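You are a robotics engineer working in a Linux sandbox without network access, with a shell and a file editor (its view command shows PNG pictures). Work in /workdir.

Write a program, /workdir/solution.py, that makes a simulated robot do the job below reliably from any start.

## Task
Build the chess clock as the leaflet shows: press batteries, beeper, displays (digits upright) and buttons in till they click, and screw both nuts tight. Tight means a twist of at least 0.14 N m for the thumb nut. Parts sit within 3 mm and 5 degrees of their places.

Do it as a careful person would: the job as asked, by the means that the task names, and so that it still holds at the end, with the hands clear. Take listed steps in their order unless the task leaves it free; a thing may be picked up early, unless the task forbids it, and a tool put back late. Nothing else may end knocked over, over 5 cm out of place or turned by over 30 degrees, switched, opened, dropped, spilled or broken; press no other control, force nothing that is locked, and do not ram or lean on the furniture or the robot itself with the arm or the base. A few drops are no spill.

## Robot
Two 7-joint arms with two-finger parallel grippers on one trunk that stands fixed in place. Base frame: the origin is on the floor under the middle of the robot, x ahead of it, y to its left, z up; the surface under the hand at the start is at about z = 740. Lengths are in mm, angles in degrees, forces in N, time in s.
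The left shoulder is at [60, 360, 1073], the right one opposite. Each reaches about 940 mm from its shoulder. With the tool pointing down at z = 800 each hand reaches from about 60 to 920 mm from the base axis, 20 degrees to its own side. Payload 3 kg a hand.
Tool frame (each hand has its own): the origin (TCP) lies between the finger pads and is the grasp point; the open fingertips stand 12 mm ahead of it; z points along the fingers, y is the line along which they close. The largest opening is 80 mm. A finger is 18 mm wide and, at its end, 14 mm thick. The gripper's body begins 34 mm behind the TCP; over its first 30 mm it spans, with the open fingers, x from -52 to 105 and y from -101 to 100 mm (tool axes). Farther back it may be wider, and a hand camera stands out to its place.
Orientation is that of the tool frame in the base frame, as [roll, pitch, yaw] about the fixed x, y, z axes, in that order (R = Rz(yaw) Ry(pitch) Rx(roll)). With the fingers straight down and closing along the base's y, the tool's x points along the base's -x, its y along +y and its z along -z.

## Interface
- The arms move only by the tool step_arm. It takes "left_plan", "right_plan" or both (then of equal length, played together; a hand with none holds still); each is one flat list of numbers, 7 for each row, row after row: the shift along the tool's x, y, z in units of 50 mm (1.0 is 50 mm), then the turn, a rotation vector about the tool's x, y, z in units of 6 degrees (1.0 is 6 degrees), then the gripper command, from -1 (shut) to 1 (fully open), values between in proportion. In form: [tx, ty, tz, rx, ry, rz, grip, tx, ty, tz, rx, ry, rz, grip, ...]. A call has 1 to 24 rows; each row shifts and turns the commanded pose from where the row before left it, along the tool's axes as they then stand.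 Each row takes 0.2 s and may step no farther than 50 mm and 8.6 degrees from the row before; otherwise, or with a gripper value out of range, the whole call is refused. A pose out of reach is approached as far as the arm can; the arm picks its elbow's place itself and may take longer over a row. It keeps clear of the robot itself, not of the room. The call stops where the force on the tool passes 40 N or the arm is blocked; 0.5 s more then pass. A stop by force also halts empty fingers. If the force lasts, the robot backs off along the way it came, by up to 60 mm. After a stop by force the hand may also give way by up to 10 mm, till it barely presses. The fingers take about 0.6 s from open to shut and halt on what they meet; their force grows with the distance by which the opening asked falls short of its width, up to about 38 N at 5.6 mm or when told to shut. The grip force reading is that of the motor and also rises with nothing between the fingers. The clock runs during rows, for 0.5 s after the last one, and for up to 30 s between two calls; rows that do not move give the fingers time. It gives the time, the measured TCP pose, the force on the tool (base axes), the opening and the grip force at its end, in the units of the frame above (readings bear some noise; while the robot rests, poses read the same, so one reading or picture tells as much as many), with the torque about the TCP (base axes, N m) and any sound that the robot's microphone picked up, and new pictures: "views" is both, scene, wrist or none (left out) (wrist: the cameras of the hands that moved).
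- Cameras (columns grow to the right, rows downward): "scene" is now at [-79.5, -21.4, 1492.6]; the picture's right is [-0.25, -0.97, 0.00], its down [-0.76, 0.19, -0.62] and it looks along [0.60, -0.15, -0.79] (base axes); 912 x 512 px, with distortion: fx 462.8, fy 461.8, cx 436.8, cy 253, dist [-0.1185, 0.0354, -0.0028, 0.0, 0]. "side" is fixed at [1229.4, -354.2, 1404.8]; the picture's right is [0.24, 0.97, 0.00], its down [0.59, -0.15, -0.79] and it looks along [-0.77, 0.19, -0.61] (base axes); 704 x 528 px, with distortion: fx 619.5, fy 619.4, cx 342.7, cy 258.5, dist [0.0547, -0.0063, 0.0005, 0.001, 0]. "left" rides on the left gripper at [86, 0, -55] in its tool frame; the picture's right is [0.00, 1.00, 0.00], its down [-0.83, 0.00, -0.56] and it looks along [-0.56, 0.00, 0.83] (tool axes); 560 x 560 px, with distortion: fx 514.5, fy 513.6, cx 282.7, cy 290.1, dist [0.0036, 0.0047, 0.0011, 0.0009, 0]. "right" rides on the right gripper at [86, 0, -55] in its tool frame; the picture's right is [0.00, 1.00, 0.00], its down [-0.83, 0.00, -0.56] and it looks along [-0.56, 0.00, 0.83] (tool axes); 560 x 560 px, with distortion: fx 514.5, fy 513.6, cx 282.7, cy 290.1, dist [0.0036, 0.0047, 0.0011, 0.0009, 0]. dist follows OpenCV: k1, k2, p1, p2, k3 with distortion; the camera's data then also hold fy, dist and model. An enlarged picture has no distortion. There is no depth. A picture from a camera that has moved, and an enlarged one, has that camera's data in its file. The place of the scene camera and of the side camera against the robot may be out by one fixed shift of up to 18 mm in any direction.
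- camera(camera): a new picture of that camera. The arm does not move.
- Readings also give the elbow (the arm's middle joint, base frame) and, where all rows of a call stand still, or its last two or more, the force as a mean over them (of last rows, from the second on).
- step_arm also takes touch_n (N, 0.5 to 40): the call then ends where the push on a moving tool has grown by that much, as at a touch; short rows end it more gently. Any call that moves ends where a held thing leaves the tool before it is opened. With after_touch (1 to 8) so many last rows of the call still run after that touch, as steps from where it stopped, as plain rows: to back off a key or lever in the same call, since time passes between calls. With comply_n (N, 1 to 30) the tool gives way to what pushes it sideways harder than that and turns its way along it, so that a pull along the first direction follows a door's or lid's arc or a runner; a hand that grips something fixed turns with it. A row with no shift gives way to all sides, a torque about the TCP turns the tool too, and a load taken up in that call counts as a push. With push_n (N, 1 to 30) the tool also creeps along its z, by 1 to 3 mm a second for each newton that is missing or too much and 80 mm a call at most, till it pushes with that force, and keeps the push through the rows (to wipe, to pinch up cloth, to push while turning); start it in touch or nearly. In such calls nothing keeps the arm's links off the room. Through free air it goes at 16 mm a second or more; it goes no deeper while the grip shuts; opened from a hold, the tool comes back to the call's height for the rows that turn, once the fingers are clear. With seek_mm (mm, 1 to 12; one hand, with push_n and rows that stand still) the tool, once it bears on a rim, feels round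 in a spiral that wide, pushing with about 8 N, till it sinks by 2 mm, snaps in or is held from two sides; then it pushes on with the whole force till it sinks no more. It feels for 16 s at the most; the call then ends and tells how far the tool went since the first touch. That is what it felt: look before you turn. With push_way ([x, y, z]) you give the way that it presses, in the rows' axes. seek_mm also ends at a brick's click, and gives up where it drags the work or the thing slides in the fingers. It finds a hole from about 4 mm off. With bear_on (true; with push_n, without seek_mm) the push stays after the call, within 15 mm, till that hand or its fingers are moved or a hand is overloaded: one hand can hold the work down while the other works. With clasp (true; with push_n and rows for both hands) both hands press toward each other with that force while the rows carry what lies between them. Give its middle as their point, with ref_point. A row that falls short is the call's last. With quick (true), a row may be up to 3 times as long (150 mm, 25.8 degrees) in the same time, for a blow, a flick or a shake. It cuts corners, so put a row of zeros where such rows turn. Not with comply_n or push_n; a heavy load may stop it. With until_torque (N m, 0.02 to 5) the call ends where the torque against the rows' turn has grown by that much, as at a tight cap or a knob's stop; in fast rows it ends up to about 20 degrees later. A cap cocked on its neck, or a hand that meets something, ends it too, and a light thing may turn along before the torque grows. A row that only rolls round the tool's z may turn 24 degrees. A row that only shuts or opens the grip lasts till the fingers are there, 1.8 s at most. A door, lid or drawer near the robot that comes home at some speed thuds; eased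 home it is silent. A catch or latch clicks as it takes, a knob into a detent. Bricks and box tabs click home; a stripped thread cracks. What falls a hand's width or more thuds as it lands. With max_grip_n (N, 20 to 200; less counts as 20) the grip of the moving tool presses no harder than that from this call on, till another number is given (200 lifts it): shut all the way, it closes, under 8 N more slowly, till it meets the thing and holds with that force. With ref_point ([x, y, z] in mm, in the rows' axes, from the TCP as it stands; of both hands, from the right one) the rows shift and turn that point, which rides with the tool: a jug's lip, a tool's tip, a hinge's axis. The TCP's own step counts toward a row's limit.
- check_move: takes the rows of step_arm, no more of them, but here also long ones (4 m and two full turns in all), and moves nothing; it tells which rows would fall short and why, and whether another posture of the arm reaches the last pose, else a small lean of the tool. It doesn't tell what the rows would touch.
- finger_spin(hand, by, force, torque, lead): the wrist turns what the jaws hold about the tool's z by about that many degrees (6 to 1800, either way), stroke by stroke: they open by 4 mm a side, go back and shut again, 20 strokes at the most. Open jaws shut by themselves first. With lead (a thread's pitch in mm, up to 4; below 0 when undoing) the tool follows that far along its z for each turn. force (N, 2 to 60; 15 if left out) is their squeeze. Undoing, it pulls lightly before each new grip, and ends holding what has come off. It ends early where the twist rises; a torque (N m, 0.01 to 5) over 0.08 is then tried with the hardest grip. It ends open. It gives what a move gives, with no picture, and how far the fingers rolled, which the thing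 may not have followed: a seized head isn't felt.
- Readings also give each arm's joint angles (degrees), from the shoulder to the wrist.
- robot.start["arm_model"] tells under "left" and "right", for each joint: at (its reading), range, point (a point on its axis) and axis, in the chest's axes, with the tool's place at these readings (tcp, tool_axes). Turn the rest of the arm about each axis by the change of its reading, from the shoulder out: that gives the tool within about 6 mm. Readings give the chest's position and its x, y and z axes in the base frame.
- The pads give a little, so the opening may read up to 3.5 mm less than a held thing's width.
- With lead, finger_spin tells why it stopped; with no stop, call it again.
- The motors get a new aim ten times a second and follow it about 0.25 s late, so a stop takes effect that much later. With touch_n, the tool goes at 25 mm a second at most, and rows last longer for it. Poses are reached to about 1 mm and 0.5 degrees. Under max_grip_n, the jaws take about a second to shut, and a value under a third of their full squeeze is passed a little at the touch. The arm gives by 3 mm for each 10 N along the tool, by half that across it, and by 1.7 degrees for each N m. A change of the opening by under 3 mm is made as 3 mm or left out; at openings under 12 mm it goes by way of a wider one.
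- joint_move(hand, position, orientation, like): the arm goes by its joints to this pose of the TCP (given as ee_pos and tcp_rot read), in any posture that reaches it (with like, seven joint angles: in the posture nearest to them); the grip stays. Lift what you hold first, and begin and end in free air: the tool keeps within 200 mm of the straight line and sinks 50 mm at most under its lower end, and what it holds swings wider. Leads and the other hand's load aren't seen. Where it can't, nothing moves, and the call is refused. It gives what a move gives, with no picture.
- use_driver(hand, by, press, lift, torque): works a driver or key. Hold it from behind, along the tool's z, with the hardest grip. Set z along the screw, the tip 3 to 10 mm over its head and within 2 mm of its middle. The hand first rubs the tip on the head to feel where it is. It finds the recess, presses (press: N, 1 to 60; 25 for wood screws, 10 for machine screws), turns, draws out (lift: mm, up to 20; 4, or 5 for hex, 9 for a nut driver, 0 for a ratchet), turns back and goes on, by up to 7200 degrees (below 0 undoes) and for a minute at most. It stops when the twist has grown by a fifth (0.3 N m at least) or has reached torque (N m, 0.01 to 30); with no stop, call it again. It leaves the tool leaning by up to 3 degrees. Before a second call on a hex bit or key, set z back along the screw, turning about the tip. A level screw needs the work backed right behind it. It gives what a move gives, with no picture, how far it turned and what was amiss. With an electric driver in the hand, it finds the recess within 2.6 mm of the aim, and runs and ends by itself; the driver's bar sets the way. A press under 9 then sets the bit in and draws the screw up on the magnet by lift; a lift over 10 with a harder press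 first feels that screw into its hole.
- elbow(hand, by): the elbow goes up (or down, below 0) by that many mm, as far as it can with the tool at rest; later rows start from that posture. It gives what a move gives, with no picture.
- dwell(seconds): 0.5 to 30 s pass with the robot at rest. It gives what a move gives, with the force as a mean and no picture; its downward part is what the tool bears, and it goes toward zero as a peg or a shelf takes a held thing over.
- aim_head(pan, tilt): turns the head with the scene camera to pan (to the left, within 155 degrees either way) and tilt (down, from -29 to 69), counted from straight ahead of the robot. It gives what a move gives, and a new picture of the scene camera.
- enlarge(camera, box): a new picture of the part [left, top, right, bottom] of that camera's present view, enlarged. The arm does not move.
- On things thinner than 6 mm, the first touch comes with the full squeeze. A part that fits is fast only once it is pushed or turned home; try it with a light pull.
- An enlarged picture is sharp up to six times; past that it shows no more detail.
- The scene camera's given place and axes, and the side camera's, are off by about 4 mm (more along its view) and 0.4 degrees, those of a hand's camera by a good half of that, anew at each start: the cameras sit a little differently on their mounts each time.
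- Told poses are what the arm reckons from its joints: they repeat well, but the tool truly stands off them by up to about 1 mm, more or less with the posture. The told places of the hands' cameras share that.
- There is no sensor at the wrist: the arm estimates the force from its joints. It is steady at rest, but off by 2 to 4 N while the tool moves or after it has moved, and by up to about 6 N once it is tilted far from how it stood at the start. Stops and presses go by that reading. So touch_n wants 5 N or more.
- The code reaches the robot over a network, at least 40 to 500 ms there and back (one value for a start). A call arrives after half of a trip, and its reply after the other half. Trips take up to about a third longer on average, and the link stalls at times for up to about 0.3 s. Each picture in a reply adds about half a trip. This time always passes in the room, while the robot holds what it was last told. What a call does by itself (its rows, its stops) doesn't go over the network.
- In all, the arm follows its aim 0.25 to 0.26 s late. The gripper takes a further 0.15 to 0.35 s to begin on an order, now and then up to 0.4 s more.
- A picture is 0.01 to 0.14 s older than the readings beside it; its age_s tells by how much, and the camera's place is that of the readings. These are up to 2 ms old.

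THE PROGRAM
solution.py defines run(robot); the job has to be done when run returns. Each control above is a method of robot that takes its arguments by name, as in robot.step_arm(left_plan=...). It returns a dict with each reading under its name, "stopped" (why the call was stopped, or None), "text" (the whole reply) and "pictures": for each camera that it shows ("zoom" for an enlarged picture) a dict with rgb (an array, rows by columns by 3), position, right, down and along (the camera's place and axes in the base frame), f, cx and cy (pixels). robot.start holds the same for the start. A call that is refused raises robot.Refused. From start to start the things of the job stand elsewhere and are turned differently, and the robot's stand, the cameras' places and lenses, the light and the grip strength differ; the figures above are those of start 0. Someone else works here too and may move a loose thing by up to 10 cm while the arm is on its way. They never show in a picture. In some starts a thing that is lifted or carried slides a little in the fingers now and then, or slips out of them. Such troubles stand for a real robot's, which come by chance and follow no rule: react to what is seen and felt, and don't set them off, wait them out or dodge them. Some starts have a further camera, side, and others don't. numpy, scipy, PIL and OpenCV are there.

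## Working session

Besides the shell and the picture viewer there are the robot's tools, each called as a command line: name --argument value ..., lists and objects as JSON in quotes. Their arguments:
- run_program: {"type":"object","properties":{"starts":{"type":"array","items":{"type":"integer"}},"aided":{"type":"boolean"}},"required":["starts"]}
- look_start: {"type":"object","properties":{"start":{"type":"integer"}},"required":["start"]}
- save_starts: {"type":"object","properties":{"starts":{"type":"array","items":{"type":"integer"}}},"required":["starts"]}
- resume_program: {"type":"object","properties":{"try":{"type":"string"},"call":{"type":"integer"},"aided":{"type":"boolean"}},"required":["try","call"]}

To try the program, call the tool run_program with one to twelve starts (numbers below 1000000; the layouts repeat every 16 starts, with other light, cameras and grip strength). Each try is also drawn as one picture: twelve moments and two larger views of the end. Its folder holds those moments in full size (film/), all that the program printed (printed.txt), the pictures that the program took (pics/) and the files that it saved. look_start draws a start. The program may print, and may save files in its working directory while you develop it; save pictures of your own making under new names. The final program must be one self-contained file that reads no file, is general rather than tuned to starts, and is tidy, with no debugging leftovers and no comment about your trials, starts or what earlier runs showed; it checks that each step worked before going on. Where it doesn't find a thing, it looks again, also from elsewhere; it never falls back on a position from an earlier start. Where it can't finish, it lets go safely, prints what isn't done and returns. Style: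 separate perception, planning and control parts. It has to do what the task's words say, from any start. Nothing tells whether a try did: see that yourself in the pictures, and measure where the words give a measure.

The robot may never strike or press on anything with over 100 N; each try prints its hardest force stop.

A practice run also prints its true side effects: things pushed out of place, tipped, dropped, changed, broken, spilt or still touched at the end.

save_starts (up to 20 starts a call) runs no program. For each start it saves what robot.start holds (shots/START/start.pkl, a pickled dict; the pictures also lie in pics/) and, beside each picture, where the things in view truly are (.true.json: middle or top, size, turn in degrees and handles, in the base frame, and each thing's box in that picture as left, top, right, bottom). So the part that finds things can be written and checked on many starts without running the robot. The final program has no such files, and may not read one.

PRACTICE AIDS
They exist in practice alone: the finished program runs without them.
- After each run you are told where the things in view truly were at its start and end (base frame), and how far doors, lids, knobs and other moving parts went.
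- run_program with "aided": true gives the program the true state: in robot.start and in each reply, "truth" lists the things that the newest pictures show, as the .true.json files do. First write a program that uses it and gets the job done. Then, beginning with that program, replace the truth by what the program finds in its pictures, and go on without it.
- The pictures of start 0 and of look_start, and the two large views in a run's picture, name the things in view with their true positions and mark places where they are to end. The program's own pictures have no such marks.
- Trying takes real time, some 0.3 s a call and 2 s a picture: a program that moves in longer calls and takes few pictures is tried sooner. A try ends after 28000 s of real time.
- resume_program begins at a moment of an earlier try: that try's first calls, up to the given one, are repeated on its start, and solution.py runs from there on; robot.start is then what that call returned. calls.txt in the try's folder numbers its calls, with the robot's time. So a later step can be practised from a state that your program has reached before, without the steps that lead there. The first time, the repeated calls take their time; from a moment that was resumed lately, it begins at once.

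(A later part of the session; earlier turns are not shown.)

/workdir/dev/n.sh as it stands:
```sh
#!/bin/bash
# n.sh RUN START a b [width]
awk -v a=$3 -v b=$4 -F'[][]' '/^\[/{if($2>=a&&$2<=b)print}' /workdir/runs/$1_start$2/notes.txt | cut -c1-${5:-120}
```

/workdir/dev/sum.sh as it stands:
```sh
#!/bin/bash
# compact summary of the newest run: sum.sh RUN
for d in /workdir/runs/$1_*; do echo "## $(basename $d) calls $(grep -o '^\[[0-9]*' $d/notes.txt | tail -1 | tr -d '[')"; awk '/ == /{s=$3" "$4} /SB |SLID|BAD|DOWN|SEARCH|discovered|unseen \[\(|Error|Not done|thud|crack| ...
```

```bash
cd /workdir && for s in runs/031_start* runs/030_start[23]; do awk -v S=${s#runs/} '/ == /{on=($3=="rocker"); if(on) printf "\n%s:",S} on&&/feel/{gsub(/[][,]/,""); printf " (%s,%s,%s)",$5,$6,$7} on&&/ held /{$1="";$2="";$3=""; printf " H%s",$0} on&&/ seat /{gsub(/[][,]/,""); printf " seat(%s,%s,%s,%s,%s,%s)",$5,$6,$7,$8,$9,$10} on&&/SB/{printf " SB"} on&&/ grip /{printf " grip%s",$8$9$10}' $s/notes.txt; done | cut -c1-400; grep -n "def rocker_shape" -A14 src/25_parts.py; cat src/52_grasps.py
```

```text
031_start0: grip[19.6,0.0,10.3] H   bar [0.8, -0.0, -0.4, -0.0, 0.2, 0.0] sup0.92 H   bar [0.6, -0.0, -0.4, -0.0, 0.5, 0.1] sup0.90 (0.1,-0.2,-0.6) seat(0.2,0.4,-0.2,1.0,0.1,0.3)
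031_start1: grip[-19.5,0.0,10.2] H   bar [-0.7, 0.1, -0.2, -0.0, 0.7, 0.1] sup0.84 H   bar [0.8, 0.2, 0.2, 0.0, 3.4, -0.0] sup0.90 SLID (-0.6,-0.2,6.8) (0.6,-0.1,6.3) (-0.2,-0.0,6.7) (0.2,0.8,9.8) (-0.2,-0.3,6.8) (0.7,0.6,9.6) (-0.4,-0.9,6.7) (1.3,-1.5,0.7) seat(-0.6,-0.0,-0.2,-0.1,-0.3,-0.2)
031_start3: grip[-20.1,0.0,10.4] H   bar [2.4, 0.0, 1.2, 0.0, 3.9, 0.0] sup0.91 SLID H   bar [0.1, 0.0, -0.1, 0.0, 0.0, -0.0] sup0.94 (0.4,-0.3,3.7) (1.1,0.0,-0.4) seat(0.4,-0.2,0.5,-0.6,-1.8,0.1)
031_start7: grip[-20.2,0.0,9.8] H   bar [5.1, 0.1, -1.1, 0.0, 0.5, 0.0] sup0.92 SLID H   bar [0.1, -0.0, -0.0, 0.0, 0.1, 0.0] sup0.92 (-0.0,0.2,-0.5) seat(0.8,0.3,-0.0,1.1,-0.9,0.1)
031_start8: grip[-20.2,0.0,9.8] H   bar [0.6, -0.1, -0.3, -0.0, 0.8, -0.0] sup0.89 H   bar [0.7, -0.1, -0.3, -0.0, 0.9, -0.0] sup0.91 (-0.2,-0.2,4.2) (-0.0,0.7,7.8) (-0.8,0.1,4.7) (0.1,0.5,7.8) (0.4,-1.2,-1.1) seat(0.4,-0.0,-0.7,1.1,-0.2,-0.1)
031_start9: grip[-20.1,0.0,9.8] H   bar [0.4, -0.1, -0.2, -0.0, 0.7, 0.0] sup0.92 H   bar [0.5, -0.1, -0.2, -0.0, 0.8, -0.0] sup0.94 (0.6,-0.9,8.6) (1.1,-0.8,8.7) (-0.4,-0.3,8.6) (0.1,0.3,-0.3) seat(-0.1,0.9,-0.2,1.0,-0.3,0.1)
030_start2: grip[20.1,0.0,10.5] H   bar [0.2, -0.5, -0.3, -0.0, 0.3, 0.1] sup0.89 H   bar [0.5, -0.6, -0.4, -0.0, 0.5, 0.2] sup0.90 (-0.3,-0.5,-0.6) seat(0.5,-0.0,-0.3,1.0,-0.5,0.1)
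030_start3: grip[-20.4,0.0,10.3] H   bar [1.1, -0.5, -0.4, -0.0, 2.3, -0.0] sup0.92 SLID H   bar [0.1, -0.1, -0.0, -0.0, 0.1, 0.1] sup0.92 (0.6,0.4,7.3) (0.1,0.0,7.5) (-1.4,0.5,7.3) (-0.1,0.9,3.9) (-0.1,-0.2,7.4) (-0.3,0.3,7.4) (-0.7,-0.6,7.5) (0.0,-0.3,7.6) (-1.2,0.6,7.5) SB
030_start3: H   bar [0.0, -0.1, 0.0, -0.0, 0.0, 0.0] sup0.94 H   bar [0.1, -0.1, -0.0, -0.0, 0.1, 0.1] sup0.93 (0.5,-0.0,7.7) (0.1,0.4,7.6) (-1.8,0.2,7.6) (-0.2,1.1,4.2) (-0.6,0.2,7.7) (0.5,0.7,7.6) (-1.5,-0.1,7.7) (0.2,-0.5,7.6) (-1.7,1.0,4.4) SB H   bar [-0.3, -0.1, 0.1, -0.0, -0.3, 0.0] sup0.91
030_start3: grip[-20.1,0.0,9.9] H   bar [2.3, -0.5, 0.2, -0.1, 2.5, 0.0] sup0.95 SLID H   bar [0.0, -0.1, -0.0, -0.0, -0.1, 0.0] sup0.95 (-0.1,0.3,8.1) (0.6,-0.0,8.0) (-1.6,0.1,8.2) (-1.0,1.2,4.7) (-0.9,-0.3,8.0) (-0.8,1.2,4.4) (-2.1,-0.4,7.8) (0.3,-1.1,7.9) (-1.1,1.2,4.8) SB
030_start3: H   bar [-0.0, -0.1, 0.0, -0.0, -0.1, 0.0] sup0.92 H   bar [0.0, -0.1, -0.0, -0.0, -0.1, 0.0] sup0.94 (0.6,-0.4,7.7) (0.5,-0.3,7.8) (-1.8,0.1,7.9) (-0.1,0.7,7.7) (-0.2,-0.4,7.7) (0.1,1.0,4.3) (-1.2,-0.2,8.0) (0.6,-0.2,7.7) (-1.5,0.9,4.6) SB H   bar [-0.5, -0.1, 0.1, -0.0, 0.0, 0.0] sup0.87
030_start3: grip[-19.8,0.0,9.8] H   bar [1.1, -0.4, -0.4, -0.0, 2.5, -0.0] sup0.94 SLID H   bar [0.0, -0.1, -0.0, 0.0, -0.1, 0.1] sup0.95 (0.3,0.2,7.9) (0.7,-0.1,7.9) (-1.6,-0.3,7.8) (-0.2,0.8,4.5) (-0.2,-0.5,7.7) (0.7,0.1,7.7) (-1.5,-0.4,8.0) (-0.4,-0.6,7.9) (-1.1,1.2,4.4) SB
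030_start3: H   bar [-0.5, -0.1, 0.0, 0.0, -0.0, 0.0] sup0.89 grip[-20.4,0.0,10.0] H   bar [1.5, -0.5, -0.1, -0.0, 1.9, 0.1] sup0.93 SLID H   bar [0.1, -0.1, -0.0, -0.0, 0.0, 0.1] sup0.91 (-0.2,0.7,4.2) (1.1,0.7,-0.6) seat(-0.0,-0.6,-0.2,1.2,-1.6,-0.3)
121:def rocker_shape():
122-    """Origin in the middle of the axle, which runs along y."""
123-    shape = Shape("white", 2.0)
124-    shape.block(0, 0, 119.9, 9.9, -5, 5, radius=0.75)
125-    shape.rect(0, 0, 119.9, 9.9, -5, radius=-0.75)
126-    shape.box(0, 0, 3, 20, -1.5, 1.5, "any")
127-    return shape
128-
129-
130-def square_tray_shape():
131-    shape = Shape("wood", 4.0)
132-    shape.block(0, 0, 220, 210, 0, 8)
133-    for x in (-57, 57):
134-        shape.block(x, 63, 7.5, 48, 8, 17)
135-    for x in (-58, 39):
class Grasp:
    """The tool's pose in a part's frame, the part's width between the pads, and a cost."""

    def __init__(self, pose, width, cost=0.0):
        self.pose, self.width, self.cost = pose, width, cost


def pinches(site, inward, across, width, depths, cost=0.0):
    """Grasps that close along across, with the fingertips at each depth inward of the site."""
    grasps = []
    for (rank, depth), lean, sign in itertools.product(enumerate(depths), (0, -12, 12, -24, 24), (1, -1)):
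        axes = np.c_[np.cross(sign * across, inward), sign * across, inward] @ turn([0, lean, 0])
        reach = (depth - 9 * abs(np.sin(np.radians(lean)))) / np.cos(np.radians(lean))
        if reach > 2:
            pose = Pose(site, axes).advanced(reach - FINGERTIP)
            grasps.append(Grasp(pose, width, cost + 1.5 * rank + abs(lean) / 6))
    return grasps


def from_above(x, y, z, across, width, depths, cost=0.0):
    return pinches([x, y, z], -Z_AXIS, across, width, depths, cost)


def from_end(z, inward, width, depths):
    """Along a round part's axis."""
    return [grasp for angle in range(0, 180, 15)
            for grasp in pinches([0, 0, z], inward * Z_AXIS, level(angle), width, depths)]


def from_side(z, width, depths, cost=0.0):
    """On the flanks of a round part that lies with its x down."""
    return pinches([0, 0, z], X_AXIS, Y_AXIS, width, depths, cost)


def by_ends(z, length, depths):
    """On the two ends of a round part that lies with its x down."""
    return [grasp for y in (0, -4, 4)
            for grasp in pinches([0, y, z], X_AXIS, Z_AXIS, length, depths, 2 + abs(y) / 2)]


def plunger_grasps():
    return from_end(37, -1, 22, [11]) + from_end(0, 1, 8, [14]) + from_side(12, 8, [4, 2.5])


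GRASPS = {
    CASE: [*from_above(0, -48.5, 26, Y_AXIS, 3, [13]),
           *(grasp for side in (-1, 1) for grasp in from_above(side * 35, 48.5, 26, Y_AXIS, 3, [13], 4)),
           *(grasp for side in (-1, 1) for grasp in from_above(side * 83.5, 30, 26, X_AXIS, 3, [13], 8))],
    BEEPER: from_end(15, -1, 16, [9.5, 7.5]) + from_end(0, 1, 16, [6]) + from_side(-2.5, 16, [6]),
    BATTERY: [*(grasp for z in (0, -10, 10) for grasp in from_side(z, 14.5, [4, 5.5, 2.5], abs(z) / 3)),
              *by_ends(0, 50, [5.5, 3])],
    BOARD: from_above(0, 12, 14, X_AXIS, 16, [8]) + from_above(0, 12, 14, Y_AXIS, 24, [9], 0.5),
    DISPLAY: [*(grasp for x in (0, -12, 12) for grasp in from_above(x, 0, 14, Y_AXIS, 24, [6.2, 10], abs(x) / 3)),
              *from_above(0, 0, 14, X_AXIS, 58, [10, 7])],
    BUTTON: [*from_end(22, -1, 13, [7.3]), *from_end(0, 1, 13, [10]), *from_side(2.5, 13, [5, 3]),
             *from_side(11, 13, [5, 3], 1), *by_ends(11, 22, [5.5, 3])],
    ROCKER: [grasp for x in (-20, 20) for grasp in from_above(x, 0, 5, Y_AXIS, 10, [7])],
    COVER: [*(grasp for x in (0, -25, 25) for grasp in from_above(x, 34, 28, Y_AXIS, 24, [11], abs(x) / 10)),
            *from_above(0, -2, 15, X_AXIS, 23.6, [11], 2)],
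    NUT: [*from_end(14, -1, 19.8, [7.5, 5]), *from_end(0, 1, 19.8, [7.5]), *from_side(-1.5, 19.8, [6]),
          *from_side(9, 19.8, [6], 1), *by_ends(7, 14, [6])],
    WHITE_PLUNGER: plunger_grasps(),
    BLACK_PLUNGER: plunger_grasps(),
}


def rolled(kind, pose, down, ahead):
    """The same pose of a round part, with its x down where it lies and ahead where it stands."""
    if not kind.round:
        return pose
    towards = down if abs(pose.R[:, 2] @ down) < 0.7 else ahead
    return Pose(pose.p, pose.R @ turn([0, 0, heading(towards @ pose.R)]))


class Load:
    """A thing between the pads, with its pose in the tool frame as it was gripped and as last seen."""

    def __init__(self, thing, pose, width):
        self.thing, self.kind, self.width = thing, thing.kind, width
        self.gripped = self.pose = rolled(thing.kind, pose, Z_AXIS, X_AXIS)

    def tool_for(self, pose):
        """The tool's pose that puts the thing at that pose."""
        return pose @ self.pose.inverse()
```

```bash
cd /workdir && python3 dev/m.py 2 2 runs/031_start9/o0258_h_display.jpg runs/031_start7/o0375_h_display.jpg $(ls runs/031_start8/*h_rocker* | tail -1) $(ls runs/031_start0/*h_rocker* | tail -1); cat dev/m.py | head; cat dev/dumps.py
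```

```text
import sys,cv2,glob,numpy as np
# m.py height width files... : flow montage into tmp/a.png
H,Wd=int(sys.argv[1]),int(sys.argv[2]); rows=[[]]
for f in sys.argv[3:]:
    i=cv2.imread(f); i=cv2.resize(i,(i.shape[1]*H//i.shape[0],H),interpolation=cv2.INTER_AREA); cv2.putText(i,f.split('/')[-1][:-4],(3,14),0,.5,(0,255,0),1)
    if sum(x.shape[1] for x in rows[-1])+i.shape[1]>Wd and rows[-1]: rows.append([])
    rows[-1].append(i)
rows=[np.hstack(r) for r in rows]; w=max(r.shape[1] for r in rows)
cv2.imwrite('/workdir/tmp/a.png',np.vstack([np.pad(r,((0,0),(0,w-r.shape[1]),(0,0))) for r in rows]))
import sys,glob,pickle,time; sys.path.insert(0,'/workdir/dev'); from replay import load
g=load(); globals().update(g); import os; os.chdir('/workdir')
K={k.name:k for k in [CASE,LEAFLET,*TRAYS,*PARTS]}
def mkview(d):
    v=View.__new__(View); v.rgb=d['rgb']; v.focal,v.centre=d['focal'],d['centre']; v.size=np.array(v.rgb.shape[1::-1]); v.camera=Pose(*d['camera']); v.told=Pose(*d['told'])
    v.smooth=cv2.GaussianBlur(v.rgb.astype(np.float32),(0,0),0.8); v.palette=Palette.__new__(Palette); v.palette.cast=d['cast']
    v.screens=[(K[n].shape if isinstance(n,str) else fingers_shape(int(n)),Pose(p,R)) for n,p,R in d['screens'] if n!='clock']; return v
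def rd(f):
    d=pickle.load(open(f,'rb')); d['views']=[mkview(v) for v in d['views']]
    for k in('pose','before'):
        if k in d: d[k]=Pose(*d[k])
    d['K']=K.get(d['kind']); d['f']=f; return d
def dumps(pat): return (rd(f) for f in sorted(glob.glob('/workdir/runs/'+pat)))
def draw(items,name='/workdir/tmp/a.png',H=400,W=1600):
    ims=[]
    for view,shape,pose,tag in items:
        im=np.clip(view.rgb[...,::-1]*(190/max(np.percentile(view.rgb,97),40)),0,255).astype('u1').copy()
        for u in Edges(view,shape,pose).pixels: cv2.circle(im,(int(u[0]*16),int(u[1]*16)),16,(255,255,0),-1,cv2.LINE_AA,4)
        im=cv2.resize(im,(H,H),interpolation=cv2.INTER_AREA); cv2.putText(im,tag,(3,14),0,.5,(0,255,0),1); ims.append(im)
    n=W//H; ims+=[ims[0]*0]*(-len(ims)%n); cv2.imwrite(name,np.vstack([np.hstack(ims[i:i+n]) for i in range(0,len(ims),n)]))
```

View /workdir/tmp/a.png

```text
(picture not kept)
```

```bash
cd /workdir && python3 dev/m.py 500 1000 runs/031_start9/o0258_h_display.jpg runs/031_start7/o0375_h_display.jpg $(ls runs/031_start8/*h_rocker*.jpg | tail -1) $(ls runs/031_start0/*h_rocker*.jpg | tail -1)
```

```text
(no output)
```

View /workdir/tmp/a.png

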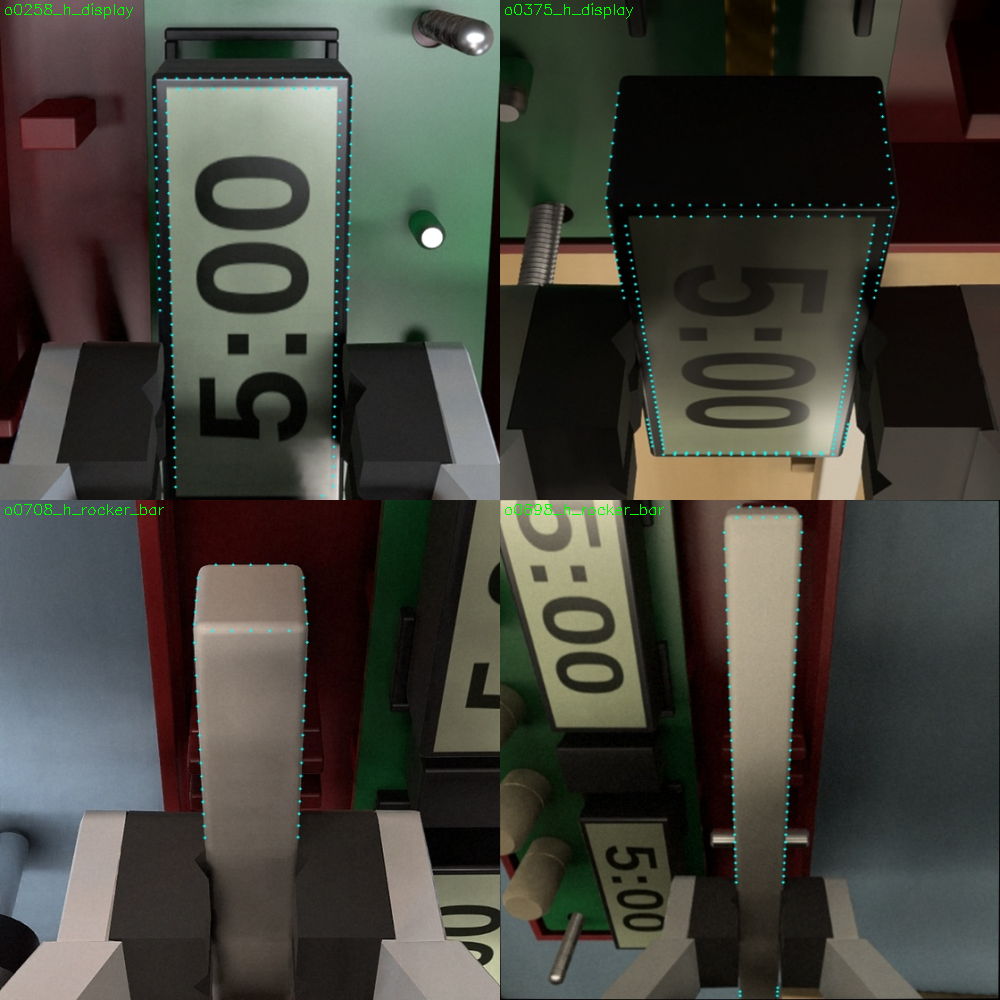

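```bash
cd /workdir && cat src/54_planner.py
```

```text
FAR_APART = 12.0


def gap_between(one, other):
    """The distance between two (shape, pose) pairs, up to FAR_APART; below zero where they overlap."""
    gap = FAR_APART
    for (shape, pose), (solid, solid_pose) in ((one, other), (other, one)):
        points = (solid_pose.inverse() @ pose)(shape.probes)
        low, high = solid.bounds
        points = points[((points > low - gap) & (points < high + gap)).all(1)]
        if len(points):
            gap = min(gap, solid.distance(points).min())
    return gap


def crowding(gap):
    return np.inf if gap < 0.4 else max(12 / (gap + 0.6) - 1, 0)


def viewing_pose(arm, point, yaw, lean, distance):
    """The tool pose that puts the point in the middle of the hand camera's picture."""
    axes = tool_axes(yaw, lean)
    return Pose(np.asarray(point, float) - axes @ arm.mount([0, 0, distance]), axes)


class Choice:
    """An option of the planner, with its cost."""

    def __init__(self, cost, **details):
        self.cost = cost
        vars(self).update(details)


def cheapest(choices):
    return min((choice for choice in choices if choice and choice.cost < np.inf),
               key=lambda choice: choice.cost, default=None)


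class Planner:
    """Chooses grasps and poses by clearance and reach; it holds for the world as it now is."""

    DETOUR = 20.0                           # the cost of having to set a part down on the way

    def __init__(self, world, arms, lenient=False):
        self.world, self.arms, self.lenient = world, arms, lenient
        self.placements = {}

    def other(self, arm):
        return next(other for other in self.arms if other is not arm)

    def nearest_arm(self, point):
        return min(self.arms, key=lambda arm: np.linalg.norm(point - arm.kinematics.shoulder))

    def slots_in_reach(self):
        places = self.world.clock.pose([slot.pose.p for slot in SLOTS])
        return all(np.linalg.norm((place - self.nearest_arm(place).kinematics.shoulder)[:2]) < 765 for place in places)

    def crowding_of(self, body, skipped=()):
        """The cost of a (shape, pose) pair's nearness to the table and to what lies on it."""
        shape, pose = body
        points = pose(shape.probes)
        if points[:, 2].min() < TABLE_Z + 0.6:
            return np.inf
        cost, low, high = 0.0, points.min(0) - 30, points.max(0) + 30
        for thing in self.world.others(*skipped):
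            outline = thing.outline
            if (outline.max(0) > low).all() and (outline.min(0) < high).all():
                doubt = 0.0 if self.lenient and thing.kind is not LEAFLET else thing.doubt
                gap = gap_between(body, (thing.kind.shape, thing.pose.lifted(-doubt)))
                cost += crowding(gap if gap == FAR_APART else gap - doubt)
        return min(cost, 60.0) if self.lenient else cost

    def reach(self, arm, tool):
        """The cost of an arm's posture, and of its being far over on the other arm's side."""
        return arm.kinematics.effort(tool) + max(-arm.side * tool.p[1] - 150, 0) / 20

    def stance(self, arm, tool, opening, skipped=()):
        """The cost of having the hand at that pose."""
        cost = self.crowding_of((hand_shape(opening), tool), skipped)
        return cost + self.reach(arm, tool) if cost < np.inf else cost

    def repetition(self, arm, thing, tool):
        """The cost of trying what has failed before."""
        return sum(5 + 3 * (pick.arm is arm) + 6 * (np.linalg.norm(tool.offset_from(pick.tool)) < 20)
                   for pick in self.world.mishaps_at(thing))

    def placement(self, arm, load, slot):
        """The best pose in the case's frame in which the arm can put its load into the slot."""
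        key = arm.name, slot.name, tuple(np.round(np.r_[load.pose.p, load.pose.R.ravel()], 2) + 0.0)
        if key not in self.placements:
            clock, options = self.world.clock, []
            for pose in slot.variants:
                tool = load.tool_for(pose)
                if angle_between(tool.R[:, 2], -Z_AXIS) < (4 if slot.kind is NUT else 30):
                    cost = crowding(gap_between((hand_shape(load.width + 3), tool), (clock.kind.shape, Pose())))
                    if cost < np.inf:
                        cost += self.stance(arm, clock.pose @ tool, load.width + 3, [clock, load.thing])
                    options.append(Choice(cost, pose=pose))
            self.placements[key] = cheapest(options)
        return self.placements[key]

    def taking(self, load):
        """The grasp by which the other hand can take a round part from its upper end."""
        axis, options = load.pose.R[:, 2], []
        if not load.kind.round or load.kind is BATTERY or axis[0] > 0.3 or axis[2] < -0.3:
            return None
        for grasp in GRASPS[load.kind]:
            tool = load.pose @ grasp.pose
            if grasp.pose.R[2, 2] < -0.999 and tool.R[1, 1] < -0.99:
                gap = gap_between((hand_shape(load.width), Pose()), (hand_shape(grasp.width), tool))
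                options.append(Choice(grasp.cost + crowding(gap - 0.8), grasp=grasp, tool=tool))
        return cheapest(options)

    def meeting(self, giver):
        """Where the giver is to hold out its load."""
        taking = self.taking(giver.load)
        lean = -angle_between(taking.tool.R[:, 2], Z_AXIS) / 2
        options = []
        for x, height in itertools.product((560, 500, 620), (130, 170)):
            tool = Pose([x, 0, TABLE_Z + height], tool_axes(-90 * giver.side, lean))
            options.append(Choice(height / 40 + self.stance(giver, tool, 30)
                                  + self.stance(self.other(giver), tool @ taking.tool, 30)
                                  + self.stance(self.other(giver), (tool @ taking.tool).advanced(-80), 30), tool=tool))
        return cheapest(options)

    def onward(self, arm, load, slot):
        """The cost of getting a load from the hand into the slot."""
        direct = self.placement(arm, load, slot)
        if direct:
            return min(direct.cost, self.DETOUR)
        taking = self.taking(load)
        if taking:
            taken = Load(load.thing, taking.grasp.pose.inverse(), taking.grasp.width)
            placement = self.placement(self.other(arm), taken, slot)
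            return min(taking.cost + (placement.cost if placement else np.inf), self.DETOUR)
        return self.DETOUR + 5

    def pick(self, thing, slot=None, arms=None):
        """The best arm, grasp and opening for a thing that is bound for the slot, if for any."""
        best = None
        pose = rolled(thing.kind, thing.pose, -Z_AXIS, X_AXIS)
        for grasp in sorted(GRASPS[thing.kind], key=lambda grasp: grasp.cost):
            if best and grasp.cost + 2 > best.cost:
                break
            tool = pose @ grasp.pose
            if angle_between(tool.R[:, 2], -Z_AXIS) > 36:
                continue
            opened = cheapest(Choice(extra + self.crowding_of((hand_shape(grasp.width + spare), tool), [thing]),
                                     opening=grasp.width + spare) for spare, extra in ((8, 0), (4.5, 2)))
            for arm in (arms or self.arms) if opened else ():
                cost = grasp.cost + opened.cost + self.reach(arm, tool) + self.repetition(arm, thing, tool)
                if cost < (best.cost if best else np.inf):
                    load = Load(thing, grasp.pose.inverse(), grasp.width)
                    cost += self.onward(arm, load, slot) if slot else 0
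                    best = cheapest([best, Choice(cost, thing=thing, arm=arm, grasp=grasp, tool=tool, opening=opened.opening)])
        return best

    def upright_at(self, point, opening, yaw, arms=None):
        """The handiest arm and pose, with the fingers down and square to the yaw, at a point."""
        poses = [Pose(point, tool_axes(yaw + quarter)) for quarter in range(0, 360, 90)]
        return cheapest(Choice(self.stance(arm, pose, opening) + np.linalg.norm(pose.offset_from(arm.aim)) / 60,
                               arm=arm, pose=pose) for arm in arms or self.arms for pose in poses)

    def vantage(self, point):
        """An arm and a pose from which its camera looks as steeply as may be down at a point."""
        options = []
        for arm, yaw, lean in itertools.product(self.arms, (0, -90, 90), (34, 20, 5)):
            pose = viewing_pose(arm, point, heading(point - arm.kinematics.shoulder) + yaw, lean, 320)
            options.append(Choice(self.stance(arm, pose, 80) - lean / 4, arm=arm, pose=pose))
        return cheapest(options)

    def way_out(self, arm, thing):
        """The shift that takes a thing best away from its neighbours and towards the arm."""
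        def cost(shift):
            return sum(self.crowding_of((thing.kind.shape, thing.pose.shifted(share * shift).lifted(3)), [thing])
                       for share in (0.3, 1)) + np.linalg.norm(thing.centre + shift - arm.kinematics.shoulder) / 20

        return min((25 * level(angle) for angle in range(0, 360, 30)), key=cost)

    def overhead(self, arm, pose):
        """The pose, raised over all that lies about and drawn back from the leaflet."""
        points = pose(hand_shape(80).probes)
        if arm.load:
            points = np.vstack([points, (pose @ arm.load.pose)(arm.load.kind.shape.corners)])
        skyline = max((thing.outline[:, 2].max() for thing in self.world.things if thing.kind is not LEAFLET),
                      default=TABLE_Z + 150)
        pose = pose.lifted(max(max(skyline, TABLE_Z + 50) + 20 - points[:, 2].min(), 0))
        for leaflet in self.world.of_kind(LEAFLET):
            normal = leaflet.pose.R[:, 2]
            ahead = (pose.p - leaflet.pose.p) @ normal
            pose = pose.shifted(unit(normal * [1, 1, 0]) * max(125 - ahead, 0) / np.linalg.norm(normal[:2]))
        return pose

    def route(self, arm, goal, joints):
        """Poses that lead over everything to the goal, turning the way that the joints allow."""
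        start, end = self.overhead(arm, arm.aim), self.overhead(arm, goal)
        count = int(np.abs(joints - arm.joints).max() / 30) + 1
        between = [Pose(start.towards(end, share).p, arm.kinematics.chain(arm.joints + (joints - arm.joints) * share)[2].R)
                   for share in np.arange(1, count) / count]
        return [arm.aim.lifted(start.p[2] - arm.aim.p[2]), start, *(self.overhead(arm, pose) for pose in between),
                end, goal.lifted(end.p[2] - goal.p[2]), goal]

    def lookout(self, arm, tool, backs, opening=40):
        """A free pose some way back from the tool's pose, at the first of these distances that will do."""
        for back in backs:
            if self.stance(arm, tool.advanced(-back), opening) < 25:
                return tool.advanced(-back)
        return None

    def both_sides(self, arm, pose):
        """Free poses to either side of this one, for pictures that give depth."""
        sides = [pose.shifted(pose.R[:, 1] * shift) for shift in (50, -50)]
        return [side if self.stance(arm, side, 80) < 25 else pose for side in sides]

    def clock_lookout(self, arm, tool, point):
        """A pose near the tool's from which the camera sees much of the clock past the load."""
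        clock, options = self.world.clock, []
        points = clock.pose(clock.kind.shape.points[::3])
        weights = np.exp(-np.linalg.norm(points - point, axis=1) / 80)
        for back, x, y in itertools.product((90, 130), (0, -45, -90), (0, -60, 60)):
            pose = (tool @ Pose([x, y, 0])).lifted(back)
            seen = weights @ arm.preview(pose).shows(points) / weights.sum()
            options.append(Choice(np.linalg.norm(pose.p - tool.p) / 60 - 10 * seen, pose=pose))
        for option in sorted(options, key=lambda option: option.cost):
            if self.stance(arm, option.pose, 40) < 25:
                return option.pose
        return None


class FloorPlan:
    """The table from above, as a grid, for finding room on it."""

    PITCH, ORIGIN, SIZE = 5.0, np.array([300.0, -750.0]), (130, 300)

    def __init__(self, world, arms):
        self.world = world
        self.places = self.ORIGIN + self.PITCH * np.stack(np.indices(self.SIZE), -1)
        self.shoulders = {arm.name: arm.kinematics.shoulder[:2] for arm in arms}

    def covered(self, outlines):
        mask = np.zeros(self.SIZE, np.uint8)
        for outline in outlines:
            cells = np.round((outline[:, :2] - self.ORIGIN) / self.PITCH).astype(np.int32)
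            cv2.fillConvexPoly(mask, cv2.convexHull(np.ascontiguousarray(cells[:, ::-1])), 1)
        return mask

    def room(self, outlines, footprint):
        """For each place, the gap that a footprint there leaves to the outlines and the table's edge."""
        free = self.covered([self.world.outline]) & (1 - self.covered(outlines))
        distance = cv2.distanceTransform(free, cv2.DIST_L2, 5) * self.PITCH
        kernel = self.covered([footprint[:, :2] + self.ORIGIN + 22 * self.PITCH])[:45, :45]
        kernel[22, 22] = 1
        return cv2.erode(distance, kernel)

    def stretch(self, names, points):
        """For each place, how far points that go with it lie beyond the easy reach of these arms."""
        spans = [np.linalg.norm(self.places + point[:2] - self.shoulders[name], axis=-1)
                 for name in names for point in points]
        return np.max([np.maximum(span - 745, 400 - span) for span in spans], axis=0).clip(0)

    def best_places(self, costs, poses, count):
        """The cheapest few poses, given a map of costs for each pose about the origin."""
        costs = np.array(costs)[:, ::2, ::2]
        order = np.unravel_index(np.argsort(costs, axis=None)[:count], costs.shape)
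        return [poses[index].shifted([*self.places[2 * row, 2 * column], TABLE_Z])
                for index, row, column in zip(*order) if costs[index, row, column] < np.inf]

    def spots(self, arm, thing, rest, kept_free=()):
        """Good poses in which the arm might set a thing down, the best first."""
        outlines = [other.outline for other in self.world.others(thing)] + list(kept_free)
        poses, costs = [], []
        for yaw in range(0, 360, 30):
            poses.append(flat_pose([0, 0, 0], yaw) @ rest)
            room = self.room(outlines, poses[-1](thing.kind.shape.corners))
            costs.append(np.where(room < 10, np.inf, np.maximum(40 - room, 0)) + abs(wrap(yaw - 90, 180)) / 20
                         + self.stretch([arm.name], np.zeros((1, 3))) + self.stretch(self.shoulders, np.zeros((1, 3))) / 30
                         + np.linalg.norm(self.places - thing.pose.p[:2], axis=-1) / 100)
        return self.best_places(costs, poses, 400)

    def site(self):
        """Where the case had best stand: within reach of both arms, with little to clear away."""
        clock = self.world.clock
        small = [thing for thing in self.world.of_kind(*PARTS) if thing.kind.span < 100]
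        fixed = [thing.outline for thing in self.world.others(clock, *small)]
        poses, costs = [], []
        for change in range(-90, 91, 15):
            poses.append(flat_pose([0, 0, 0], clock.pose.yaw + change))
            footprint = poses[-1](CASE.shape.corners)
            room = self.room(fixed, footprint)
            cost = np.where(room < 10, np.inf, np.maximum(20 - room, 0)) + abs(change) / 15
            cost += self.stretch(self.shoulders, poses[-1]([slot.pose.p for slot in SLOTS]))
            cost += np.linalg.norm(self.places - clock.pose.p[:2], axis=-1) / 50
            costs.append(cost + sum(8 * (self.room([thing.outline], footprint) < 15) for thing in small))
        return self.best_places(costs, poses, 1)
```

```bash
cd /workdir && cat dev/ed.py; dev/sum.sh 031 130 | grep -v SLID | cut -c1-150
```

```text
def sub(p,a,b,new):
    s=open(p).read(); i=s.index(a); j=s.index(b,i) if b else len(s); open(p,'w').write(s[:i]+new+s[j:])
def rep(p,a,b):
    s=open(p).read(); assert a in s,(p,a); open(p,'w').write(s.replace(a,b))
## 031_start0 calls 1008
  left display: [202]    ! step_arm thud stopped in row 21 (right hand): the held thing left the tool; the commanded pose is now the measured one
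  left display: [202]  SB the right arm was stopped: stopped in row 21 (right hand): the held thing left the tool; the commanded pose is now the m
  button 2: [384]  DOWN button left at [ 590. -150.  740.], turned 90.0, tilted 0.0
  button 4: [492]  SB the fingers closed to 0.0 mm on the button
  button 4: [508]  SB there is no room to look at the button
  button 4: [522]  SB there is no room to look at the button
  button 4: [536]  SEARCH button
  button 4: [566]  discovered button [380.0, -335.2, 746.5] 90
  button 4: [573]  SB there is no room to look at the button
  button 4: [591]  SEARCH button
  button 4: [619]  discovered button [380.0, -335.6, 746.5] 90
  right nut: [846]    ! step_arm thud stopped in row 13 (right hand): the held thing left the tool; the commanded pose is now the measured one
  right nut: [846]  SB the right arm was stopped: stopped in row 13 (right hand): the held thing left the tool; the commanded pose is now the m
## 031_start1 calls 825
  button 4: [486]  DOWN button right at [540.  70. 740.], turned 90.0, tilted 0.0
## 031_start3 calls 1065
  : [50]  DOWN battery right at [560.  150.  747.2], turned 180.0, tilted 90.0
  : [78]  DOWN nut left at [500.   0. 740.], turned -90.0, tilted 0.0
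  : [96]  SB the left arm was stopped: stopped in row 7 (left hand): the held thing left the tool; the commanded pose is now the measu
  : [131]  DOWN button left at [490.  120.  746.5], turned 90.0, tilted 90.0
  : [156]  DOWN case left at [610.   0. 740.], turned -88.7, tilted 0.0
  right battery: [271]  SB the left arm was stopped: stopped in row 18 (left hand): the held thing left the tool; the commanded pose is now the mea
  left display: [390]  seat left display [0.6, -0.2, 2.0, -0.2, 0.5, 0.2] sup0.72 BAD
  left display: [390]  SB the left display does not sit in its place
  right nut: [913]  SB the right nut does not get tight
  right nut: [954]  SB the right nut does not get tight
## 031_start7 calls 1067
  : [54]  DOWN button right at [540.  -50.  746.5], turned -90.0, tilted 90.0
  : [77]  DOWN button right at [ 750.  -140.   746.5], turned -90.0, tilted 90.0
  : [104]  DOWN beeper left at [540.  50. 740.], turned 90.0, tilted 0.0
  : [127]  DOWN case left at [650.   0. 740.], turned -90.3, tilted 0.0
  board : [275]  SB the left arm was stopped: stopped in row 10 (left hand): the held thing left the tool; the commanded pose is now the mea
  right display: [383]  SB the left arm was stopped: stopped in row 14 (left hand): the force on the tool passed its limit at 40 N (the readings ar
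  button 4: [567]  SB there is no room for the fingers round the button
  button 4: [589]  SB there is no room for the fingers round the button
  button 4: [607]  SB there is no room for the fingers round the button
  button 4: [618]  SEARCH button
  button 4: [621]  discovered button [565.8, -1.2, 746.5] 90
  button 4: [635]  SB there is no room for the fingers round the button
  button 4: [668]  DOWN button left at [550.   10.  746.5], turned 90.0, tilted 90.0
  button 4: [718]  DOWN button left at [550.  10. 740.], turned -90.0, tilted 0.0
## 031_start8 calls 978
  : [51]  DOWN display right at [ 550. -350.  740.], turned -90.0, tilted 0.0
  : [77]  DOWN battery left at [540.  280.  747.2], turned -90.0, tilted 90.0
  : [101]  DOWN case left at [570.  90. 740.], turned -88.9, tilted 0.0
  right battery: [230]  DOWN battery left at [740.   60.  747.2], turned -90.0, tilted 90.0
  button 3: [518]  DOWN button right at [680.   30.  746.5], turned 90.0, tilted 90.0
  button 4: [590]  SB the left fingers met something
  button 4: [630]  DOWN button right at [670.   30.  746.5], turned 90.0, tilted 90.0
## 031_start9 calls 985
  right display: [284]  SB the right display does not click
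  button 4: [526]  DOWN button right at [ 550.  -140.   746.5], turned 90.0, tilted 90.0
  right nut: [786]  DOWN nut right at [ 520.  -140.   749.8], turned 60.0, tilted 90.0
  black plunger: [914]  SB the black plunger is not where it was
```

```bash
cd /workdir && cat src/50_kin.py | sed -n 1,90p; cat dev/replay.py | head -40; dev/n.sh 031 0 492 640 130 | head -24
```

```text
# ======================================================================================
# Planning: reach, clearance and the choice of grasps
# ======================================================================================


class Kinematics:
    """One arm's joints, from the robot's own description of them."""

    EASY = np.array([0.0, 25.0, 0.0, 110.0, 0.0, 50.0, -45.0])
    STIFFNESS = np.array([0.25, 0.2, 1.0, 0.2, 0.3, 0.2, 0.1])

    def __init__(self, model, chest):
        self.rest = np.array(model["at"], float)
        self.limits = np.array(model["range"], float)
        self.points = chest(model["point"])
        self.axes = unit(model["axis"]) @ chest.R.T
        self.tool = chest @ Pose(model["tcp"], unit(model["tool_axes"]).T)
        self.shoulder = self.points[0]
        self.efforts = {}

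    def chain(self, joints):
        """Points on the joint axes, the axes and the tool's pose."""
        moved, points, axes = Pose(), [], []
        for point, axis, rot in zip(self.points, self.axes,
                                    turn(self.axes * (joints - self.rest)[:, None])):
            points.append(moved(point))
            axes.append(moved.R @ axis)
            moved = moved @ Pose(point - rot @ point, rot)
        return np.array(points), np.array(axes), moved @ self.tool

    def strain(self, joints):
        """How awkward a posture is: far from the easy one, near a limit, or stretched out."""
        room = np.minimum(joints - self.limits[:, 0], self.limits[:, 1] - joints)
        return float(np.linalg.norm(self.STIFFNESS * (joints - self.EASY))
                     + 2 * np.maximum(25 - room, 0).sum() + 2 * max(60 - joints[3], 0))

    def settle(self, target, seed, bias=None, margin=7.0):
        """Joints that reach target, found from seed and drawn towards bias; None if it fails."""
        low, high = self.limits[:, 0] + margin, self.limits[:, 1] - margin
        low[3] = max(low[3], 36.0)
        bias = self.EASY if bias is None else bias
        joints = np.clip(seed, low, high)
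        for step in range(40):
            points, axes, tool = self.chain(joints)
            miss = target.offset_from(tool) * [1, 1, 1, 4, 4, 4]
            slopes = np.vstack([np.radians(np.cross(axes, tool.p - points)).T, 4 * axes.T])
            pull = (0.05 * self.STIFFNESS) ** 2
            change, free = np.zeros(7), np.ones(7, bool)
            for _ in range(3):
                part = slopes[:, free]
                change[:] = 0
                change[free] = np.linalg.solve(
                    part.T @ part + np.diag(pull[free] + 0.002 + 1e-3 * np.linalg.norm(miss)),
                    part.T @ miss + (pull * (bias - joints))[free])
                stuck = ((joints <= low) & (change < 0)) | ((joints >= high) & (change > 0))
                if not stuck.any():
                    break
                free &= ~stuck
            change *= min(1.0, 30 / max(np.abs(change).max(), 1e-9))
            joints = np.clip(joints + change, low, high)
            if np.abs(change).max() < 0.3:
                break
        miss = target.offset_from(self.chain(joints)[2])
        return joints if np.linalg.norm(miss[:3]) < 1.5 and np.linalg.norm(miss[3:]) < 1 else None

    def posture(self, target):
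        """The least awkward joints for a tool pose, or None where it is out of reach."""
        wrist = target.p - 207 * target.R[:, 2]
        if np.linalg.norm(wrist - self.shoulder) > 810:
            return None
        seed = self.EASY.copy()
        seed[0] = heading(wrist - self.shoulder) * self.axes[0, 2]
        _, axes, tool = self.chain(seed)
        tipped = shortest_turn(tool.R[:, 2], target.R[:, 2])
        roll = turn_of(target.R @ (tipped @ tool.R).T) @ (tipped @ axes[6])
        found = []
        for last in seed[6] + roll + np.array([-360.0, 0.0, 360.0]):
            if self.limits[6, 0] - 50 < last < self.limits[6, 1] + 50:
                found.append(self.settle(target, np.r_[seed[:6], last]))
        return min((joints for joints in found if joints is not None), key=self.strain, default=None)

    def effort(self, target):
        """The cost of reaching a tool pose; endless where it is out of reach."""
        key = tuple(np.round(np.r_[target.p / 4, target.R[:, 1:].ravel() * 20]).astype(int))
        if key not in self.efforts:
            joints = self.posture(target)
            self.efforts[key] = np.inf if joints is None else self.strain(joints) / 10
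        return self.efforts[key]


"""python dev/replay.py RUN [extra files]: runs src+extras offline against the logged replies (cwd tmp/rp)."""
import sys,os,glob,pickle,cv2,shutil
def records(run):
    with open(f'{run}/log.pkl','rb') as f:
        while True:
            try: yield pickle.load(f)
            except EOFError: return
class End(BaseException): pass
class Fake:
    class Refused(Exception): pass
    def __init__(s,run,first=0):
        s.run=run; s.L=list(records(run)); s.i=0; s.files=dict(zip([n for n,_,_,r in s.L if not isinstance(r,str) and r['pictures']],sorted({int(os.path.basename(f).split('_')[0]) for f in glob.glob(run+'/pics/*.png')}))); s.start=s.fill(s.L[0]); s.i=first
        if first: s.start={**s.start,**{k:v for k,v in s.L[first][3].items() if k!='pictures'}}
    def fill(s,rec):
        n,_,_,r=rec
        if isinstance(r,str): raise s.Refused(r)
        for c,p in r['pictures'].items(): p['rgb']=cv2.imread(f'{s.run}/pics/{s.files[n]:03d}_{c}.png')[...,::-1]
        return r
    def __getattr__(s,name):
        def call(**k):
            s.i+=1
            if s.i>=len(s.L) or s.L[s.i][1]!=name: raise End(f'replay ends at {s.i}: wanted {name}, had {s.L[s.i][1] if s.i<len(s.L) else None}')
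            return s.fill(s.L[s.i])
        return call
def load(*extra):
    g={}
    for f in sorted(glob.glob('/workdir/src/*.py'))+['/workdir/dev/debug.py',*extra]: exec(compile(open(f).read(),f,'exec'),g)
    g['DBG']['replay']=True; shutil.rmtree('/workdir/tmp/rp',ignore_errors=True); os.makedirs('/workdir/tmp/rp'); os.chdir('/workdir/tmp/rp'); return g
if __name__=='__main__':
    run=os.path.abspath(sys.argv[1]); g=load(*[os.path.abspath(f) for f in sys.argv[2:]])
    try: g['run'](Fake(run))
    except End as e: print(e)
[492]  SB the fingers closed to 0.0 mm on the button
[508]  survey unseen []
[508] == button 4
[508]  pick button right 20 [379.9, -335.3, 746.5]
[508]  SB there is no room to look at the button
[522]  survey unseen []
[522] == button 4
[522]  pick button right 34 [379.9, -335.3, 746.5]
[522]  SB there is no room to look at the button
[536]  survey unseen []
[536] == button 4
[536]  SEARCH button
[538]  swing [11.9, 34.4, 31.9, 81.3, -49.8, 84.7, -60.5] [35.2, 30.7, -0.1, 82.4, -34.1, 77.2, -67.5]
[566]  discovered button [380.0, -335.2, 746.5] 90
[566]  pick button right 48 [380.0, -335.2, 746.5]
[573]  measured button [380.2, -335.9, 747.0] tilt90.0 d [-0.0, 0.0, 0.3] sup [0.93, 0.94]
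[573]  SB there is no room to look at the button
[576]  swing [4.0, -21.4, -35.2, 140.3, -14.7, 58.5, -21.1] [-31.2, -17.0, -1.7, 140.3, -0.6, 56.6, -32.5]
[591]  survey unseen []
[591] == button 4
[591]  SEARCH button
[619]  discovered button [380.0, -335.6, 746.5] 90
[619]  pick button left 53 [380.0, -335.6, 746.5]
[624]  swing [44.7, 52.6, 35.0, 63.1, -28.4, 72.2, -94.6] [63.8, 48.1, 2.4, 63.2, -1.9, 68.8, -105.5]
```

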